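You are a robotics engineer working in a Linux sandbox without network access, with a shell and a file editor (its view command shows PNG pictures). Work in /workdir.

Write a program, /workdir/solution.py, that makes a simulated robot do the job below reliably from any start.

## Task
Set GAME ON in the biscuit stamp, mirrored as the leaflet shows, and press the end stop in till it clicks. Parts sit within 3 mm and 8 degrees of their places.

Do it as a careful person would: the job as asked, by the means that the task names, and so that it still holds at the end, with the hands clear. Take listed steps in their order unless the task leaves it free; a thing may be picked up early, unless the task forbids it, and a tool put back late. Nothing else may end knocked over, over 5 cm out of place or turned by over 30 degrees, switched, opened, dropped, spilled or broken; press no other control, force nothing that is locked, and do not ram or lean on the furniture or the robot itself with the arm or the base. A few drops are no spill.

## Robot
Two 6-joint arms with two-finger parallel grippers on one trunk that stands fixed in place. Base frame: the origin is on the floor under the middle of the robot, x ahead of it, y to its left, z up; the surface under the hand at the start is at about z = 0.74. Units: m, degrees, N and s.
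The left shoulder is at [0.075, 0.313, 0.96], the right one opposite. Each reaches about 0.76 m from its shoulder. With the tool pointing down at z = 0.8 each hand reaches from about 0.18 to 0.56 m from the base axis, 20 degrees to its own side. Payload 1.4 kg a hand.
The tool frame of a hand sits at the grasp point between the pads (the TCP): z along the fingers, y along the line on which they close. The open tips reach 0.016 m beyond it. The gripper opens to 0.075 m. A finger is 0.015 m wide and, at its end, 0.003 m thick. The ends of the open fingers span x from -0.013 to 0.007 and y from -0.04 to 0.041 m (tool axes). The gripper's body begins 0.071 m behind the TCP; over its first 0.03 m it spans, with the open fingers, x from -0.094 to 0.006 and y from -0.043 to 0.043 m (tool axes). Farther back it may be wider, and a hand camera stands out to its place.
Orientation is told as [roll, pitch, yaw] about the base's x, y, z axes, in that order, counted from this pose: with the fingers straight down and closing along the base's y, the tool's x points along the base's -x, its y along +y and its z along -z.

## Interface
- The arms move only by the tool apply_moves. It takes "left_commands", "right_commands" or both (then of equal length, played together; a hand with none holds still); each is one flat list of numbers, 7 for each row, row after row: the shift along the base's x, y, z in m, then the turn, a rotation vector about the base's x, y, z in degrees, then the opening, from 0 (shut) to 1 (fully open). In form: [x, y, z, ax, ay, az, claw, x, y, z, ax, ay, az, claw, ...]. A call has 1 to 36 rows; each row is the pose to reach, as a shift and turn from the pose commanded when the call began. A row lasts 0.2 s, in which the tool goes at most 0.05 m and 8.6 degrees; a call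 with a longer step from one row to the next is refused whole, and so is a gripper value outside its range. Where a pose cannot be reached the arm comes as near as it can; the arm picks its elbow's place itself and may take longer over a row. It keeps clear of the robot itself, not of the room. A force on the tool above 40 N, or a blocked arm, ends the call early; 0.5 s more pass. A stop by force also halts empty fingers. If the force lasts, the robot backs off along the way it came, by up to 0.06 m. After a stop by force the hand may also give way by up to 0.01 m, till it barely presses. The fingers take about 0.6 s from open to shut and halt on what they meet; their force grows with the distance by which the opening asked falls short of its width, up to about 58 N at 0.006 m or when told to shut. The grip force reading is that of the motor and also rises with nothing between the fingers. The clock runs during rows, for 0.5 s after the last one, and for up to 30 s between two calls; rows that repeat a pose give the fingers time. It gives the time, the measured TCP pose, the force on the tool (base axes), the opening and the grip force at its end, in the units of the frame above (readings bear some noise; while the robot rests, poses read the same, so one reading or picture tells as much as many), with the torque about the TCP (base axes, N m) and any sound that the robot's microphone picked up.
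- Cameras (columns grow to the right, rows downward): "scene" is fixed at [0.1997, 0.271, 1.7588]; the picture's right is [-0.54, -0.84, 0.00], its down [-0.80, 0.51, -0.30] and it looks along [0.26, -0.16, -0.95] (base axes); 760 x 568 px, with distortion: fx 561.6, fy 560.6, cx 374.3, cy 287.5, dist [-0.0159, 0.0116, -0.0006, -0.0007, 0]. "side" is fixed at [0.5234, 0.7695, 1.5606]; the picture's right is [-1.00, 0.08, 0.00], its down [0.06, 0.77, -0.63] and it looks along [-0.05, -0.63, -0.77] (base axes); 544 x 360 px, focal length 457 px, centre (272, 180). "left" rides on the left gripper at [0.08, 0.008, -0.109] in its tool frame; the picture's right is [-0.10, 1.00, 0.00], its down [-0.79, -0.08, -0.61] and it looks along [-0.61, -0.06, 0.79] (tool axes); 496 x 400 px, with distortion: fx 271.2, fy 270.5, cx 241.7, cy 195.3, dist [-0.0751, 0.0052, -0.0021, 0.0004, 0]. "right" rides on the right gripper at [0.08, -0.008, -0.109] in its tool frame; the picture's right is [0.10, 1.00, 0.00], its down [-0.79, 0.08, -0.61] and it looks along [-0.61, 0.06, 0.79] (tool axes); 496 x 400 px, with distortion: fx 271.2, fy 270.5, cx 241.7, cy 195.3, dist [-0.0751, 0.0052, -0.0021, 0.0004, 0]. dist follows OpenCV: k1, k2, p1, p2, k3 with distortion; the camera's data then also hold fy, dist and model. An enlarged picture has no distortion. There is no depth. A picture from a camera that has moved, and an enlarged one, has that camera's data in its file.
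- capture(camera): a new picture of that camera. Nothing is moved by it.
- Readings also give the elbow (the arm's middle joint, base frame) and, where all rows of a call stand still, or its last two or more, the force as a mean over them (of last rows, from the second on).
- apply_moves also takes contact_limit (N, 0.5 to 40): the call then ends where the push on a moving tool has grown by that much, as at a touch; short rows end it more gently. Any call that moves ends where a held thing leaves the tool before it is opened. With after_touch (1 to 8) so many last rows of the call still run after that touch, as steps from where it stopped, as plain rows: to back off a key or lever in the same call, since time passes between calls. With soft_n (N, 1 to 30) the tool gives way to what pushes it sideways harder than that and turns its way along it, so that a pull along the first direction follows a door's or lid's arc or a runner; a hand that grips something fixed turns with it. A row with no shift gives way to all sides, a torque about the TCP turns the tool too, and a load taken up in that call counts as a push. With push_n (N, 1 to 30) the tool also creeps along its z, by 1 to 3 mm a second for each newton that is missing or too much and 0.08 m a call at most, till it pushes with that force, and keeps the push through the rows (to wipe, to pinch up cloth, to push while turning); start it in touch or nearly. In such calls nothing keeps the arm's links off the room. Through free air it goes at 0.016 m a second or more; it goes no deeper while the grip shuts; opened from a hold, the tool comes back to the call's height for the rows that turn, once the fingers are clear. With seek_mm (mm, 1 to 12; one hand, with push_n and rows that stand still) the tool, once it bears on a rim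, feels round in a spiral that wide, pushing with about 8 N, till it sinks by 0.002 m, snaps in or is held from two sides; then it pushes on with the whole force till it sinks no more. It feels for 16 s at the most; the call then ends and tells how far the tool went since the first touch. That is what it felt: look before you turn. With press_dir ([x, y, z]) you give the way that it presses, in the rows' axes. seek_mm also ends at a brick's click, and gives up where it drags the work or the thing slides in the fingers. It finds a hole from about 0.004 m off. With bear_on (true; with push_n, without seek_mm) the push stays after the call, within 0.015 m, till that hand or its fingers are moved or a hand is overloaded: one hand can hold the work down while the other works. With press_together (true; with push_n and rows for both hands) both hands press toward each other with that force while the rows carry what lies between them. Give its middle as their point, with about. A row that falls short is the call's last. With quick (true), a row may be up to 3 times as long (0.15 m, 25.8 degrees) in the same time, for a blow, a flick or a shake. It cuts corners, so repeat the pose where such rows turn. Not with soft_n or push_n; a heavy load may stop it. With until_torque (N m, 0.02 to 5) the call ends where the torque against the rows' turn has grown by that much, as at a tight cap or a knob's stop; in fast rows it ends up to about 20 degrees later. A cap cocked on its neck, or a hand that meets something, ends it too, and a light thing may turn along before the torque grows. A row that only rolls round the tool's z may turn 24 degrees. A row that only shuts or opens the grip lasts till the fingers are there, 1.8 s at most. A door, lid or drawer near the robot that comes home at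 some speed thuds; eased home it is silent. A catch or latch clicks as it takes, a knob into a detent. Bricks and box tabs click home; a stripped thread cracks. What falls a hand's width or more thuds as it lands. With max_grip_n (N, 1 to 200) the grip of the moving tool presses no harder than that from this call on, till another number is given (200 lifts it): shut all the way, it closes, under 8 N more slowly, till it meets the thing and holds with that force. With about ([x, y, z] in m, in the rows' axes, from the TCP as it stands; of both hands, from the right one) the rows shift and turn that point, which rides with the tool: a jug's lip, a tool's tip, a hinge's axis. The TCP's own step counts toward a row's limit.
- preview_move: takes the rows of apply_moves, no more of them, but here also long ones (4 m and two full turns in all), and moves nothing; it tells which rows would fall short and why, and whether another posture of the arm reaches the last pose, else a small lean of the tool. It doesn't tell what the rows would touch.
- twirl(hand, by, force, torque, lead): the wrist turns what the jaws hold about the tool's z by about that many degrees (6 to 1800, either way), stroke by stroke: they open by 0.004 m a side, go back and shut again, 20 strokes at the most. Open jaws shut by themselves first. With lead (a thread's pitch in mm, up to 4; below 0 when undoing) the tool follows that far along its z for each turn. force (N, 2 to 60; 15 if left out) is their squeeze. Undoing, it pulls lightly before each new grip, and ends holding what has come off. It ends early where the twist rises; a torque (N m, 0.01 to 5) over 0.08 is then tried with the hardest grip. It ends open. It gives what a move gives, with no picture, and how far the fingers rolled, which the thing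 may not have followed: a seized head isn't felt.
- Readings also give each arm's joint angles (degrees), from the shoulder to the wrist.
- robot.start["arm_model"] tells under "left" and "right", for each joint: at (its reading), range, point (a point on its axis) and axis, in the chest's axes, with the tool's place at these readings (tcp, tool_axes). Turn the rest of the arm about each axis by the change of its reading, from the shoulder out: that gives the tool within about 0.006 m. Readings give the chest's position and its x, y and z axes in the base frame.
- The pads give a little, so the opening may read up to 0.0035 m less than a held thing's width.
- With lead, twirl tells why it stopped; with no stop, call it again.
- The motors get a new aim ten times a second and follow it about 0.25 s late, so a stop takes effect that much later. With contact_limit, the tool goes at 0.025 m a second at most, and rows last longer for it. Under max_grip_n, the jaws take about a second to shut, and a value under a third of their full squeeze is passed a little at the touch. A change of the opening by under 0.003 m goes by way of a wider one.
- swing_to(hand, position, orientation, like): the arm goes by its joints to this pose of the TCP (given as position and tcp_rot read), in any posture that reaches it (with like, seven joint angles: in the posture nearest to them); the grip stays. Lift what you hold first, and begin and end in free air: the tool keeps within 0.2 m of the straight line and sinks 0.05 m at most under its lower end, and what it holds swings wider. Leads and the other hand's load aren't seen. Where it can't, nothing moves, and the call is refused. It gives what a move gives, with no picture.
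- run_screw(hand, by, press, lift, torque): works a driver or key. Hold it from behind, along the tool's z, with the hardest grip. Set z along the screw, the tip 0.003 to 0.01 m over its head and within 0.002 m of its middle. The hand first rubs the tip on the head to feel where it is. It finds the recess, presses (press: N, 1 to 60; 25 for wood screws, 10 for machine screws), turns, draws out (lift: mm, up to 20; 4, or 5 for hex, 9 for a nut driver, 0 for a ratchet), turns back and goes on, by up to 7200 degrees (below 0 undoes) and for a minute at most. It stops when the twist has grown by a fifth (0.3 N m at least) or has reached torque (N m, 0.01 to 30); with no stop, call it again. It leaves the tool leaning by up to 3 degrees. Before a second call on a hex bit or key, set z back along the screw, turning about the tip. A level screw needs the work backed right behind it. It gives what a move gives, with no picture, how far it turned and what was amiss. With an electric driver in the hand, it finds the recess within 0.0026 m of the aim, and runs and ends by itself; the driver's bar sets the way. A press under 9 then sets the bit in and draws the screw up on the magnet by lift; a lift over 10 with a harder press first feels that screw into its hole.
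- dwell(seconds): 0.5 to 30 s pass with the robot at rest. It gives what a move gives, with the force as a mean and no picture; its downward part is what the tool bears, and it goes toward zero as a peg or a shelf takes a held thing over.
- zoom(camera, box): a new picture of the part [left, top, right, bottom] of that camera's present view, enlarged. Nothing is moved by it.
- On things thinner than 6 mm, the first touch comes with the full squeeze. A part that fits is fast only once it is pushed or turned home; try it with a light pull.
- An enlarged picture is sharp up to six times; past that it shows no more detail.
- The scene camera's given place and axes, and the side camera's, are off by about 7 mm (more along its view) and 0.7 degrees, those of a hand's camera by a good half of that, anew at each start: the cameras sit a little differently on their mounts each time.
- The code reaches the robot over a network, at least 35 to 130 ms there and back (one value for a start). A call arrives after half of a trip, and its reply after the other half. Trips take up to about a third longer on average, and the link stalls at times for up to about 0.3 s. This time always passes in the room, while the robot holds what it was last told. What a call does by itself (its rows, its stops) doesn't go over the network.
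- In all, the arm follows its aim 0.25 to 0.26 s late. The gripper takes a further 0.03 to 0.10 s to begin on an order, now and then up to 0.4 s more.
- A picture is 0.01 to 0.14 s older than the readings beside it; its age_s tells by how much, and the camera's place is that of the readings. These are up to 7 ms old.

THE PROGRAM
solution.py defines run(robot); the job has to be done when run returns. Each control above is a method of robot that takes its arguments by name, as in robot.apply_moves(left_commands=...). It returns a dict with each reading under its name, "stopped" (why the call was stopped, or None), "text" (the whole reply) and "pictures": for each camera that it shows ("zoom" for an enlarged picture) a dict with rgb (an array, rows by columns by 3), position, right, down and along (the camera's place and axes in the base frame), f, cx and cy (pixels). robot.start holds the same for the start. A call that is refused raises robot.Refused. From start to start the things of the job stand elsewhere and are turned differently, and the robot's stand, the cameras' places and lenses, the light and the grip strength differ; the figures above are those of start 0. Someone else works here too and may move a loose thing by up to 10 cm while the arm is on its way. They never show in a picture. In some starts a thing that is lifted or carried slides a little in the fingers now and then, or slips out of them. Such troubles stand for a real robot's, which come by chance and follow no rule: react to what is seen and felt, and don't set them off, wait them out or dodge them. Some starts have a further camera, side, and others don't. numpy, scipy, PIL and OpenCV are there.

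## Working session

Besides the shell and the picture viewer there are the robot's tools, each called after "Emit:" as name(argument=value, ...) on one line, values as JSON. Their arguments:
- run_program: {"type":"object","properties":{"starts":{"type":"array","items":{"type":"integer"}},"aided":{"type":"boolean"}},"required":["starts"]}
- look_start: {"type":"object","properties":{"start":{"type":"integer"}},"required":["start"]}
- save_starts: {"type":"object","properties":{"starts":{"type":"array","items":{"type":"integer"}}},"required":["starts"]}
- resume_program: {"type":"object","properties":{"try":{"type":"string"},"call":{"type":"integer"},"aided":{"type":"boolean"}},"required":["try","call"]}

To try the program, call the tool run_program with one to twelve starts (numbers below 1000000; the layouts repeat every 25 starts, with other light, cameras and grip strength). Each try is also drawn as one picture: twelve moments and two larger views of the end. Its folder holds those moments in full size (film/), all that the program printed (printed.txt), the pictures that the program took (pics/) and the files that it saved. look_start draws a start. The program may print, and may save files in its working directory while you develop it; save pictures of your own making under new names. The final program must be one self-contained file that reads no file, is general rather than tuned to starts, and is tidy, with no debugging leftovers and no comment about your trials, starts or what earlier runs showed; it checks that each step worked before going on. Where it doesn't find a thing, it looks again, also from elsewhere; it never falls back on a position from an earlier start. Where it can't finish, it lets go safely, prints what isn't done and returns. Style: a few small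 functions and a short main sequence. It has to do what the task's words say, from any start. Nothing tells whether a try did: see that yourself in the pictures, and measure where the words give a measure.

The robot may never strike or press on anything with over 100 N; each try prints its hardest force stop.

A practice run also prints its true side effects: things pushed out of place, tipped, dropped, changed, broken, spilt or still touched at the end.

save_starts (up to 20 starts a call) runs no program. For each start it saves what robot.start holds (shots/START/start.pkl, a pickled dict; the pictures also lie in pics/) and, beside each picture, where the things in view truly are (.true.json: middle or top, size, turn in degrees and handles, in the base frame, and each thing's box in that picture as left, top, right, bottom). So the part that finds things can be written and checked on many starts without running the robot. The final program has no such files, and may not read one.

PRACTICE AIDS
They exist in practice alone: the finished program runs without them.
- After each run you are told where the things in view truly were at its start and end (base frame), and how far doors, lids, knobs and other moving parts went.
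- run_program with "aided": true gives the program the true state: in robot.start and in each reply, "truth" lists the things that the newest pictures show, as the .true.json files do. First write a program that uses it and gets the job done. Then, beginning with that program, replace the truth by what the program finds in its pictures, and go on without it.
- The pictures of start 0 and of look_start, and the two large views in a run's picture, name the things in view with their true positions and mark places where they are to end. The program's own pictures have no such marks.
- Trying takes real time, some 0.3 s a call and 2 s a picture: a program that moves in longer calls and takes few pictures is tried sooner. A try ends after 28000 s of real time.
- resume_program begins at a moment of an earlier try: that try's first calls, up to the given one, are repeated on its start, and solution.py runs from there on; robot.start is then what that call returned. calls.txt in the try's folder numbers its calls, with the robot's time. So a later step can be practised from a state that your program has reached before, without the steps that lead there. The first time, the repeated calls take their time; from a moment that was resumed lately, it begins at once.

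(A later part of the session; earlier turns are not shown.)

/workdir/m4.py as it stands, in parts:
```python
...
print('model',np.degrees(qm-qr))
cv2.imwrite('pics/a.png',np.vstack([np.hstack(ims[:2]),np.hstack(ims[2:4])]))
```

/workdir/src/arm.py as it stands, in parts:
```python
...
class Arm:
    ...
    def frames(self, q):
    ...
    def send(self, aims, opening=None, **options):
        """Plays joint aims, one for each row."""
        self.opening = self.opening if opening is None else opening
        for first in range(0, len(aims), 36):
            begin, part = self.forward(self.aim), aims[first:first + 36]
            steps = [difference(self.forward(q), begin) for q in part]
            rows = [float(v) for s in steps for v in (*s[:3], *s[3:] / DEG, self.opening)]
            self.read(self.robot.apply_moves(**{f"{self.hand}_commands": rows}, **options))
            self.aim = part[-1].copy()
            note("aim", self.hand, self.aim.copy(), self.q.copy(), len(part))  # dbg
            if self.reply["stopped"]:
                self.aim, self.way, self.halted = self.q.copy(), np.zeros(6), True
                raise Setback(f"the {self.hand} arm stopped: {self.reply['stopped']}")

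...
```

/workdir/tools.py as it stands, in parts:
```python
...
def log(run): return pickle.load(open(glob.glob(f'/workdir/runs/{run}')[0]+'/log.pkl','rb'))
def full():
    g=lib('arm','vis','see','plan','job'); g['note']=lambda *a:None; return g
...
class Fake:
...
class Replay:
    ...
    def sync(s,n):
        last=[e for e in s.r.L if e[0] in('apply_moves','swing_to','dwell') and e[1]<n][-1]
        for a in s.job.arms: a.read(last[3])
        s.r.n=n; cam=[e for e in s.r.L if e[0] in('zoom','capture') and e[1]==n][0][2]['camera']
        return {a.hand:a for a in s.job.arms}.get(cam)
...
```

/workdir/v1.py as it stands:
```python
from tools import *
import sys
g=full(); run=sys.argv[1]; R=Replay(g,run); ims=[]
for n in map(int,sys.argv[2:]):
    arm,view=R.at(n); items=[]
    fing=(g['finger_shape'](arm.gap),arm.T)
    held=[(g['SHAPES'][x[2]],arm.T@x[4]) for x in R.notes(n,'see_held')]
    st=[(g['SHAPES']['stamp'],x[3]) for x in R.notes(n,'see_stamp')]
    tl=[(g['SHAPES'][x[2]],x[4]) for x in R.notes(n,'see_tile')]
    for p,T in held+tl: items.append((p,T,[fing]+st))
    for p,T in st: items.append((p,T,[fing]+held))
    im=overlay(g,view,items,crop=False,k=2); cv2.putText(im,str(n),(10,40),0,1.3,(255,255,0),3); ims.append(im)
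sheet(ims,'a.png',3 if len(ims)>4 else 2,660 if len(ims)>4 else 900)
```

```bash
cd /workdir && python3 lg.py 011_start25 62 73 moves see_stamp | cut -c1-140; python3 lg.py 011_start25 250 259 moves see_stamp | cut -c1-140; python3 - <<'EOF'
from tools import *
n=0
for e in log('011_start25'):
    if e[0]!='note': n=e[1]
    elif e[1][0]=='aim' and (68<=n<=73 or 255<=n<=259): print(n,'q',np.degrees(e[1][3]).round(2),'slack',np.degrees(e[1][2]-e[1][3]).round(2))
EOF
python3 v1.py 011_start25 65 72 254 258 2>&1 | tail -1
```

```text
   62 l t=120 rows=36 cmd=[215.7 -218.2 -61.0] p=[417.6 103.8 867.4] F=[-4.3 2.1 -1.4] gap=0.0  
   63 l t=125 rows=23 cmd=[117.5 -134.9 -37.9] p=[539.4 -25.0 833.2] F=[-4.2 6.1 0.1] gap=0.0  
64 see_stamp 0.96 <549.1 62.1 738.3|0.4 -2.4 -96.9>
   65 l t=127 rows=5 cmd=[-10.9 8.3 -41.9] p=[534.2 -27.0 798.9] F=[0.8 -0.1 1.2] gap=0.0  
66 see_stamp 0.96 <548.7 63.4 738.0|0.4 -2.4 -96.7>
   67 l t=128 rows=3 cmd=[1.6 -0.3 0.9] p=[535.1 -27.6 799.2] F=[-1.0 1.2 1.2] gap=0.0  
   68 l t=130 rows=3 cmd=[1.1 0.1 -6.9] p=[534.6 -26.8 792.9] F=[-1.0 0.1 2.2] gap=0.0  
   69 l t=131 rows=3 cmd=[1.1 -0.4 -7.8] p=[534.9 -26.9 783.6] F=[-1.2 1.3 0.8] gap=0.0  
   70 l t=132 rows=3 cmd=[1.7 -0.4 0.9] p=[537.2 -28.2 784.8] F=[0.6 1.1 1.1] gap=0.0  
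   71 l t=134 rows=7 cmd=[7.6 18.7 20.1] p=[538.1 -10.3 778.5] F=[5.9 -5.3 -1.5] gap=0.0  
72 see_stamp 0.63 <552.6 81.5 739.1|0.5 -2.4 -96.5>
   73 l t=138 rows=10 cmd=[7.6 13.7 75.1] p=[545.8 9.1 846.5] F=[0.0 0.3 -2.8] gap=0.0  
   250 l t=508 rows=36 cmd=[217.2 -202.2 -64.1] p=[418.3 121.2 866.0] F=[-4.1 3.2 0.3] gap=0.0  
   251 l t=514 rows=23 cmd=[119.8 -126.4 -39.3] p=[543.7 -1.8 830.6] F=[-5.1 5.8 -0.2] gap=0.0  
252 see_stamp 0.96 <552.6 87.3 738.3|0.4 -2.2 -96.5>
   253 l t=516 rows=5 cmd=[-9.7 4.5 -36.2] p=[539.6 -5.6 801.4] F=[0.0 0.4 2.4] gap=0.0  
254 see_stamp 0.93 <552.5 88.5 737.6|0.4 -2.3 -96.3>
   255 l t=517 rows=3 cmd=[0.1 -0.1 -9.7] p=[540.3 -6.8 792.8] F=[-1.6 1.3 1.0] gap=0.0  
   256 l t=518 rows=3 cmd=[-0.4 1.3 -8.1] p=[539.3 -5.5 784.5] F=[-0.7 0.9 2.0] gap=0.0  
   257 l t=520 rows=8 cmd=[12.1 18.5 24.0] p=[541.6 9.9 781.3] F=[4.2 -5.1 -0.8] gap=0.0  
258 see_stamp 0.84 <555.9 99.8 739.3|0.6 -2.4 -95.2>
   259 l t=524 rows=10 cmd=[7.1 10.1 67.0] p=[548.1 25.1 838.2] F=[-0.4 1.0 -2.7] gap=0.0  
68 q [-40.8  60.8 -29.3 -54.9   7.2 -74.9] slack [-0.28  1.44  0.53 -1.13  0.79 -0.53]
69 q [-40.8  61.9 -29.3 -55.9   7.2 -75. ] slack [-0.28  1.34  0.53 -1.27  0.92 -0.43]
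70 q [-40.8  61.9 -29.3 -56.5   7.5 -75. ] slack [-0.28  1.34  0.53 -1.12  0.91 -0.43]
71 q [-39.1  59.4 -22.8 -60.7   6.1 -76.9] slack [ 0.77 -2.22  1.53 -1.1  -0.72 -0.56]
73 q [-36.8  51.3 -23.3 -53.3   5.1 -78.6] slack [ 0.2  -1.48 -1.51  1.16 -0.39 -0.19]
255 q [-38.6  57.9 -23.5 -58.6   6.  -76.7] slack [-0.37  1.51  0.28 -0.32  0.74  0.36]
256 q [-38.6  58.8 -23.5 -59.    6.2 -76.6] slack [-0.37  1.57  0.28 -0.46  0.79  0.26]
257 q [-36.7  56.3 -17.6 -63.5   4.3 -78.8] slack [ 0.64 -1.66  0.69 -0.12  0.26 -0.28]
259 q [-35.3  50.9 -21.  -54.2   5.  -79.4] slack [ 0.21 -1.79 -1.24  1.07  0.52 -0.27]
IndexError: list index out of range
```

```bash
cd /workdir && cat > f3.py <<'EOF'
from tools import *
import matplotlib; matplotlib.use('Agg'); import matplotlib.pyplot as plt
g=full(); rows=[]
for ri,run in enumerate(['011_start25','011_start26','011_start30','011_start32']):
    R=Fake(run); arms={h:g['Arm'](R,h) for h in('left','right')}; prev={}
    for e in R.L:
        if e[0]=='apply_moves': call=e
        if e[0]=='note' and e[1][0]=='aim':
            _,h,aim,q,n=e[1]
            c=np.array(call[2][h+'_commands']).reshape(-1,7); rest=len(c)>2 and np.allclose(c[-1],c[-2])
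            if h in prev and rest:
                T,ax,pts=arms[h].frames(q); rad=np.array([np.cos(q[0]),np.sin(q[0]),0])
                rows.append([ri,h=='left',*np.degrees(q-prev[h][1]),*np.degrees(aim-q),*[(p-pts[1])@rad for p in (pts[2],pts[3],T[:3,3])],T[2,3],*np.degrees(aim-prev[h][0]),n])
            prev[h]=(aim,q)
A=np.array(rows,float); np.save('fr.npy',A)
fig,axs=plt.subplots(4,4,figsize=(20,13))
for r in range(4):
  for j in range(4):
    ax=axs[r,j]
    for hand,mk in((1,'o'),(0,'x')):
        for lo,hi,col in((0.25,1.5,'c'),(1.5,999,'b'),(-1.5,-.25,'orange'),(-999,-1.5,'r')):
            m=(A[:,0]==r)&(A[:,1]==hand)&(A[:,2+j]>lo)&(A[:,2+j]<hi)&(np.sign(A[:,8+j])==np.sign(A[:,2+j]))
            x=[A[:,15],A[:,15],A[:,15]-A[:,14],A[:,16]-A[:,15]][j]
            ax.plot(x[m],A[m,8+j],mk,color=col,ms=4)
    ax.grid(); ax.set_title(f'run{r} j{j}'); ax.set_ylim(-2.6,2.6)
plt.tight_layout(); plt.savefig('pics/a.png',dpi=85)
EOF
python3 f3.py
```

```text
Traceback (most recent call last):
  File "/workdir/f3.py", line 2, in <module>
    import matplotlib; matplotlib.use('Agg'); import matplotlib.pyplot as plt
    ^^^^^^^^^^^^^^^^^
ModuleNotFoundError: No module named 'matplotlib'
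```

View /workdir/pics/a.png

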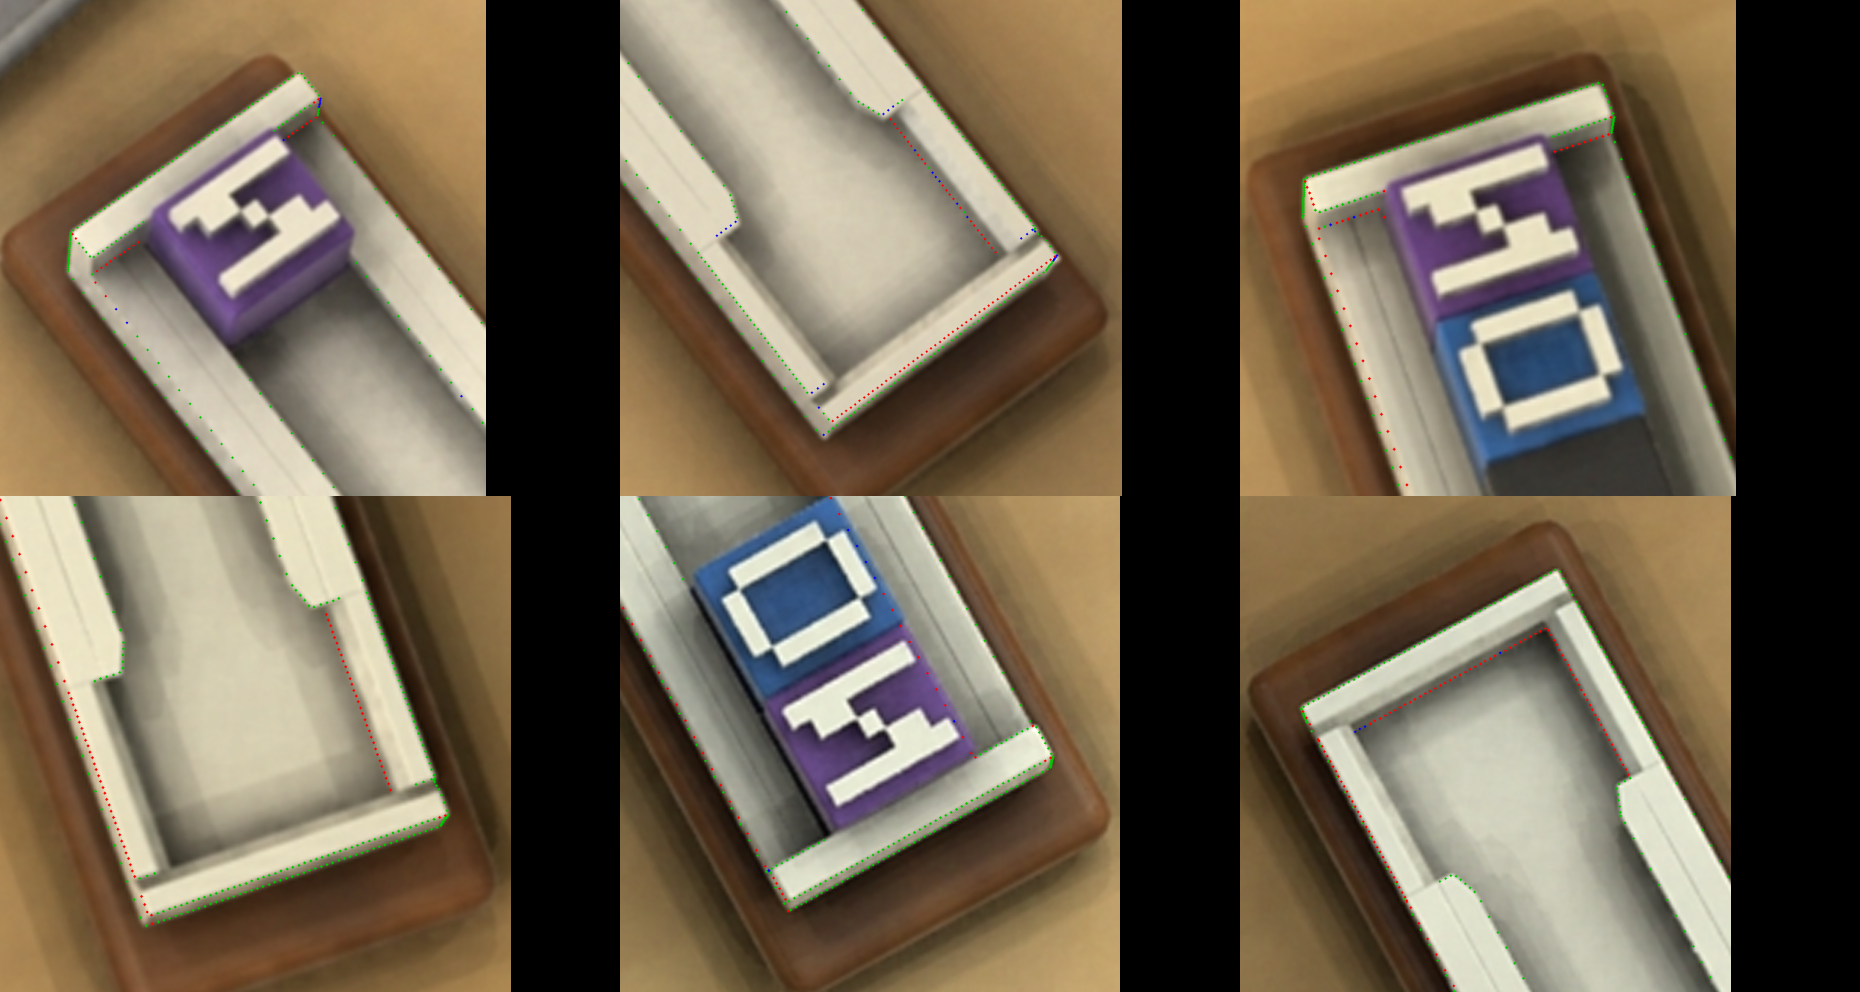

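```bash
cd /workdir && sed -i '/matplotlib/d; /^fig,axs/,$d' f3.py && cat >> f3.py <<'EOF'
for j in (0,1,2,3,4,5):
  for r,hand in ((0,1),(1,1),(1,0),(2,0),(3,1)):
    line=f'j{j} run{r} {"RL"[hand]}'
    for s in (1,-1):
        m=(A[:,0]==r)&(A[:,1]==hand)&(A[:,2+j]*s>0.3)&(np.sign(A[:,8+j])==s)&(A[:,17]<0.85)
        x=[A[:,15],A[:,15],A[:,15]-A[:,14],A[:,16]-A[:,15],A[:,15],A[:,15]][j][m]; y=A[m,8+j]*s
        if len(x)<6: continue
        p=np.polyfit(x,y,1); line+=f' | {"+-"[s<0]} n={len(x):3d} q10/50/90 {np.percentile(y,[10,50,90]).round(2)}'+(f' slope {p[0]:5.1f} sd {np.std(y-np.polyval(p,x)):.2f}' if j==1 else '')
    print(line)
EOF
python3 f3.py
```

```text
j0 run0 L | + n= 76 q10/50/90 [0.22 0.39 0.67] | - n= 49 q10/50/90 [0.21 0.35 0.47]
j0 run1 L | + n= 39 q10/50/90 [0.17 0.3  0.45] | - n= 21 q10/50/90 [0.18 0.31 0.45]
j0 run1 R | + n= 21 q10/50/90 [0.24 0.37 0.5 ]
j0 run2 R | + n= 12 q10/50/90 [0.25 0.34 0.39] | - n= 16 q10/50/90 [0.21 0.37 0.44]
j0 run3 L | - n= 13 q10/50/90 [0.27 0.33 0.41]
j1 run0 L | + n=153 q10/50/90 [0.95 1.29 1.57] slope   1.7 sd 0.25 | - n= 69 q10/50/90 [1.4  1.77 1.99] slope   4.2 sd 0.38
j1 run1 L | + n= 82 q10/50/90 [0.8  0.98 1.27] slope   2.3 sd 0.16 | - n= 18 q10/50/90 [1.23 1.42 1.67] slope   3.5 sd 0.19
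j1 run1 R | + n= 29 q10/50/90 [0.92 1.12 1.48] slope   1.9 sd 0.17
j1 run2 R | + n= 45 q10/50/90 [0.9  1.16 1.4 ] slope   2.4 sd 0.17 | - n=  9 q10/50/90 [1.21 1.64 1.91] slope   3.3 sd 0.25
j1 run3 L | + n= 27 q10/50/90 [0.97 1.13 1.68] slope   2.3 sd 0.21 | - n=  9 q10/50/90 [1.15 1.49 1.64] slope   2.8 sd 0.08
j2 run0 L | + n= 85 q10/50/90 [0.23 0.69 1.15] | - n= 74 q10/50/90 [0.69 1.11 1.6 ]
j2 run1 L | + n= 19 q10/50/90 [0.3  0.46 0.79] | - n= 47 q10/50/90 [0.6  0.84 1.26]
j2 run1 R | + n= 11 q10/50/90 [0.45 0.87 1.23] | - n= 23 q10/50/90 [0.52 0.98 1.29]
j2 run2 R | + n= 10 q10/50/90 [0.38 0.49 0.98] | - n= 30 q10/50/90 [0.77 1.25 1.45]
j2 run3 L | + n= 15 q10/50/90 [0.36 0.66 0.95] | - n= 16 q10/50/90 [0.86 1.09 1.67]
j3 run0 L | + n= 59 q10/50/90 [0.44 0.77 1.16] | - n=179 q10/50/90 [0.35 0.7  1.12]
j3 run1 L | + n= 39 q10/50/90 [0.24 0.53 0.88] | - n= 56 q10/50/90 [0.18 0.48 0.84]
j3 run1 R | + n=  8 q10/50/90 [0.04 0.54 0.98] | - n= 30 q10/50/90 [0.24 0.45 1.03]
j3 run2 R | + n= 26 q10/50/90 [0.4  0.81 1.03] | - n= 30 q10/50/90 [0.26 0.49 0.94]
j3 run3 L | + n= 13 q10/50/90 [0.65 0.94 1.41] | - n= 31 q10/50/90 [0.57 0.94 1.19]
j4 run0 L | + n= 45 q10/50/90 [0.53 0.81 1.  ] | - n= 85 q10/50/90 [0.43 0.66 0.89]
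j4 run1 L | + n=  8 q10/50/90 [0.36 0.42 0.63] | - n= 17 q10/50/90 [0.33 0.43 0.7 ]
j4 run1 R | + n= 21 q10/50/90 [0.38 0.46 0.62] | - n=  7 q10/50/90 [0.61 0.7  0.86]
j4 run2 R | + n= 14 q10/50/90 [0.35 0.49 0.63] | - n= 10 q10/50/90 [0.31 0.68 0.75]
j4 run3 L | + n=  9 q10/50/90 [0.42 0.64 0.9 ] | - n=  6 q10/50/90 [0.56 0.7  0.81]
j5 run0 L | + n= 46 q10/50/90 [0.25 0.39 0.63] | - n=103 q10/50/90 [0.26 0.53 0.74]
j5 run1 L | + n= 18 q10/50/90 [0.51 0.67 0.86] | - n= 43 q10/50/90 [0.4  0.62 0.87]
j5 run1 R | + n= 18 q10/50/90 [0.58 0.72 0.94] | - n=  8 q10/50/90 [0.46 0.73 0.92]
j5 run2 R | + n= 29 q10/50/90 [0.38 0.7  0.98] | - n= 12 q10/50/90 [0.48 0.65 0.84]
j5 run3 L | + n= 13 q10/50/90 [0.34 0.45 0.72] | - n= 11 q10/50/90 [0.5  0.56 0.68]
```

```bash
cd /workdir; ls; wc -l src/*.py; cat build.sh; cat src/arm.py
```

```text
b1.py
b2.py
b3.py
build.sh
f1.py
f2.py
f3.py
fing.pkl
fing_fit.pkl
fr.npy
lg.py
m1.py
m2.py
m3.py
m4.py
m5.py
m6.py
m7.py
obs1.pkl
p1.py
pics
runs
shots
solution.py
src
src_old
start0
t1.py
t2.py
t3.py
t4.py
t5.py
tools.py
v1.py
  229 src/arm.py
   35 src/dev.py
  372 src/job.py
   30 src/kin.py
  124 src/plan.py
  172 src/see.py
  283 src/vis.py
 1245 total
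#!/bin/bash
cd /workdir
if [ "$1" = final ]; then cat src/{arm,vis,see,plan,job}.py | grep -v '# dbg$' > solution.py; else cat src/{arm,vis,see,plan,job,dev}.py > solution.py; fi
python3 -c "import ast;ast.parse(open('solution.py').read())" && wc -l solution.py
import itertools
import re

import cv2
import numpy as np
from scipy.linalg import eigvalsh
from scipy.spatial import ConvexHull

MM, DEG = 0.001, np.pi / 180
X, Y, Z = np.eye(3)
DOWN = np.diag([-1.0, 1.0, -1.0])


def turn(vector):
    return cv2.Rodrigues(np.asarray(vector, float))[0]


def turn_vector(R):
    return cv2.Rodrigues(np.ascontiguousarray(R))[0].ravel()


def pose(R=np.eye(3), p=(0, 0, 0)):
    T = np.eye(4)
    T[:3, :3], T[:3, 3] = R, p
    return T


def inv(T):
    return pose(T[:3, :3].T, -T[:3, :3].T @ T[:3, 3])


def apply(T, points):
    return np.asarray(points) @ T[:3, :3].T + T[:3, 3]


def moved(T, step):
    """T shifted by step[:3] and turned about its own origin by step[3:], in base axes."""
    return pose(turn(step[3:]) @ T[:3, :3], T[:3, 3] + step[:3])


def raised(T, height):
    return pose(T[:3, :3], T[:3, 3] + height * Z)


def difference(goal, T):
    return np.r_[goal[:3, 3] - T[:3, 3], turn_vector(goal[:3, :3] @ T[:3, :3].T)]


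def norm(v):
    return float(np.linalg.norm(v))


def first(option):
    return option[0]


class Setback(Exception):
    """A step did not work as meant."""


class Arm:
    """One arm: its kinematics, and moves that allow for the friction in its joints."""
    SHOULDER, UPPER, FORE = np.array([0.02, 0, 0.96]), np.array([0, 0, 0.264]), np.array([0.245, 0, 0.06])
    WRIST, TOOL = np.array([0, 0, -0.074]), np.array([-0.0439, 0, -0.1663])
    LOW = np.array([-100, -60, -52, -172, -80, -112]) * DEG
    HIGH = np.array([100, 112, 80, -6, 80, 112]) * DEG
    REST = np.array([25, -28, 48, -20, 0, 90]) * DEG
    SCATTER = np.array([0.08, 0.12, 0.2, 0.12, 0.1, 0.12]) * DEG
    SPAN = 0.075

    def __init__(self, robot, hand):
        self.robot, self.hand = robot, hand
        self.side = 1 if hand == "left" else -1
        self.base = np.array([0.06, 0.3 * self.side, 0])
        self.band = np.array([[0.42, 1.3, 0.85, 0.7, 0.6, 0.62]] * 2) * DEG
        self.opening, self.halted, self.heard = 1.0, False, set()
        self.read(robot.start)
        self.aim = self.q.copy()
        self.way = np.zeros(6)

    def frames(self, q):
        R, p, axes, points = np.eye(3), self.base, [], []
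        links = (self.SHOULDER, self.UPPER, self.FORE, self.WRIST, 0 * Z, self.TOOL)
        for angle, axis, link in zip(q, (Z, Y, Y, Y, X, Z), links):
            axes.append(R @ axis)
            points.append(p)
            R = R @ turn(axis * angle)
            p = p + R @ link
        return pose(R @ DOWN, p), np.array(axes), np.array(points)

    def forward(self, q):
        return self.frames(q)[0]

    def jacobian(self, q):
        T, axes, points = self.frames(q)
        return np.vstack([np.cross(axes, T[:3, 3] - points).T, axes.T])

    def inverse(self, T, margin=0.0):
        """The joint angles for a tool pose, or None if it is out of reach."""
        R = T[:3, :3] @ DOWN
        wrist = T[:3, 3] - R @ self.TOOL - self.base
        heading = np.arctan2(wrist[1], wrist[0])
        back = turn(-heading * Z)
        R = back @ R
        pitch = np.arctan2(R[0, 2], R[2, 2])
        reach = back @ wrist - turn(pitch * Y) @ self.WRIST - self.SHOULDER
        a, b, c = norm(self.UPPER), norm(self.FORE), norm(reach)
        if not abs(a - b) < c < a + b:
            return None
        bend = np.arccos((c * c - a * a - b * b) / (2 * a * b))
        shoulder = np.arctan2(reach[0], reach[2]) - np.arctan2(b * np.sin(bend), a + b * np.cos(bend))
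        elbow = bend - np.arctan2(self.FORE[0], self.FORE[2])
        q = np.array([heading, shoulder, elbow, pitch - shoulder - elbow,
                      -np.arcsin(np.clip(R[1, 2], -1, 1)), np.arctan2(R[1, 0], R[1, 1])])
        return q if np.all(q > self.LOW + margin) and np.all(q < self.HIGH - margin) else None

    def read(self, reply):
        get = lambda name: reply[f"{self.hand}_{name}"]
        roll, pitch, yaw = np.array(get("tcp_rot")) * DEG
        self.T = pose(turn(yaw * Z) @ turn(pitch * Y) @ turn(roll * X) @ DOWN, get("position"))
        q = (np.delete(get("joint angles"), 2) - [0, 0, 90, 90, 90, 0]) * DEG
        self.q = q * [-self.side, 1, 1, 1, self.side, self.side]
        self.T = pose(self.forward(self.q)[:3, :3], self.T[:3, 3])
        self.gap, self.force = get("finger_gap"), np.array(get("contact_force"))
        self.heard |= set(re.findall(r"\w+", str(reply.get("heard", ""))))
        self.reply = reply

    def send(self, aims, opening=None, **options):
        """Plays joint aims, one for each row."""
        self.opening = self.opening if opening is None else opening
        for first in range(0, len(aims), 36):
            begin, part = self.forward(self.aim), aims[first:first + 36]
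            steps = [difference(self.forward(q), begin) for q in part]
            rows = [float(v) for s in steps for v in (*s[:3], *s[3:] / DEG, self.opening)]
            self.read(self.robot.apply_moves(**{f"{self.hand}_commands": rows}, **options))
            self.aim = part[-1].copy()
            note("aim", self.hand, self.aim.copy(), self.q.copy(), len(part))  # dbg
            if self.reply["stopped"]:
                self.aim, self.way, self.halted = self.q.copy(), np.zeros(6), True
                raise Setback(f"the {self.hand} arm stopped: {self.reply['stopped']}")

    def follow(self, path, lead=0.85, pace=1.0, opening=None, rest=2, **options):
        """Goes through joint positions, with each aim ahead by its joint's friction band."""
        start, at, aim, aims = self.q.copy(), self.q, self.aim, []
        slack, way = self.aim - self.q, self.way.copy()
        for q in path:
            going = np.abs(q - at) > 0.02 * DEG
            sign = np.sign(q - at)
            band = np.where(sign > 0, self.band[0], self.band[1]) * lead
            onward = (sign == way) & (slack * sign > 0.5 * band) & (slack * sign < 2 * band)
            slack = np.where(going & ~onward, sign * band, slack)
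            way = np.where(going, sign, way)
            step = difference(self.forward(q + slack), self.forward(aim))
            count = int(max(norm(step[:3]) / 0.035, np.abs(q + slack - aim).sum() / (9 * DEG),
                            norm(step[3:]) / (7 * DEG)) / pace) + 1
            aims += list(np.linspace(aim, q + slack, count + 1)[1:])
            at, aim = q, q + slack
        self.send(aims + [aim] * rest, opening, **options)
        self.way = way

    def learn(self, before):
        travel, slack = self.q - before, self.aim - self.q
        for j in np.flatnonzero((np.abs(travel) > 0.25 * DEG) & (np.sign(travel) == self.way)):
            band = self.band[0 if travel[j] > 0 else 1]
            band[j] += 0.35 * np.clip(slack[j] * self.way[j] - band[j], -0.5 * DEG, 0.5 * DEG)

    def correction(self, goal, weights):
        """The joint step that best removes the error, leaving joints at rest where that is surer."""
        J, error = self.jacobian(self.q) * weights[:, None], difference(goal, self.T) * weights
        best = (error @ error, np.zeros(6))
        for chosen in itertools.product((False, True), repeat=6):
            chosen, step = np.array(chosen), np.zeros(6)
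            if chosen.any():
                step[chosen] = np.linalg.lstsq(J[:, chosen], error, rcond=None)[0]
                scatter = np.where(np.sign(step) == self.way, 1, 1.7) * self.SCATTER * chosen
                cost = norm(error - J @ step) ** 2 + np.sum((J * scatter) ** 2)
                best = min(best, (cost, step), key=first)
        return best[1]

    def settle(self, goal, across=0.7 * MM, height=1.0 * MM, angle=0.8 * DEG, tries=8):
        weights = 1 / np.array([across, across, height, angle, angle, angle])
        for attempt in range(tries + 1):
            error = difference(goal, self.T) * weights
            if max(norm(error[:2]), abs(error[2]), norm(error[3:])) < 1:
                return True
            before, step = self.q.copy(), self.correction(goal, weights)
            if attempt == tries or not step.any():
                return False
            self.follow([self.q + step])
            self.learn(before)

    def line(self, *goals, stride=0.02, **options):
        """Takes the TCP along straight lines through these poses."""
        path, before = [], self.q.copy()
        for goal in goals:
            begin, end = path[-1] if path else before, self.inverse(goal, -4 * DEG)
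            if end is None:
                raise Setback("a pose is out of reach")
            at = self.forward(begin)[:3, 3] if path else self.T[:3, 3]
            count = int(max(norm(goal[:3, 3] - at) / stride, np.abs(end - begin).max() / (6 * DEG))) + 1
            for share in np.arange(1, count + 1) / count:
                between = begin + share * (end - begin)
                q = self.inverse(pose(self.forward(between)[:3, :3], at + share * (goal[:3, 3] - at)), -4 * DEG)
                path.append(between if q is None else q)
        self.follow(path, **options)
        self.learn(before)

    def grip(self, gap, **options):
        self.send([self.aim] * 2, gap / self.SPAN, **options)

    def press(self, force):
        """Bears straight down from where the tool stands."""
        self.send([self.aim] * 10, push_n=force, press_dir=[0, 0, -1])
        self.aim, self.way, self.halted = self.q.copy(), np.zeros(6), True

    def swing(self, position):
        """Goes to a pose with the fingers straight down, after which the aim is known."""
        self.read(self.robot.swing_to(hand=self.hand, position=list(position), orientation=[0, 0, 0]))
        self.aim, self.way, self.halted = self.inverse(pose(DOWN, position)), np.zeros(6), False
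        self.send([self.aim] * 2)

    def park(self):
        """Rises and draws back, out of the cameras' way."""
        if self.halted:
            self.line(raised(self.T, 0.05))
            self.swing((0.3, 0.27 * self.side, 0.89))
        rest = self.forward(self.REST * [self.side, 1, 1, 1, 1, self.side])
        if norm(difference(rest, self.T)[:3]) > 0.03:
            self.line(raised(self.T, max(0.83 - self.T[2, 3], 0)), rest, stride=0.03, rest=0)
```

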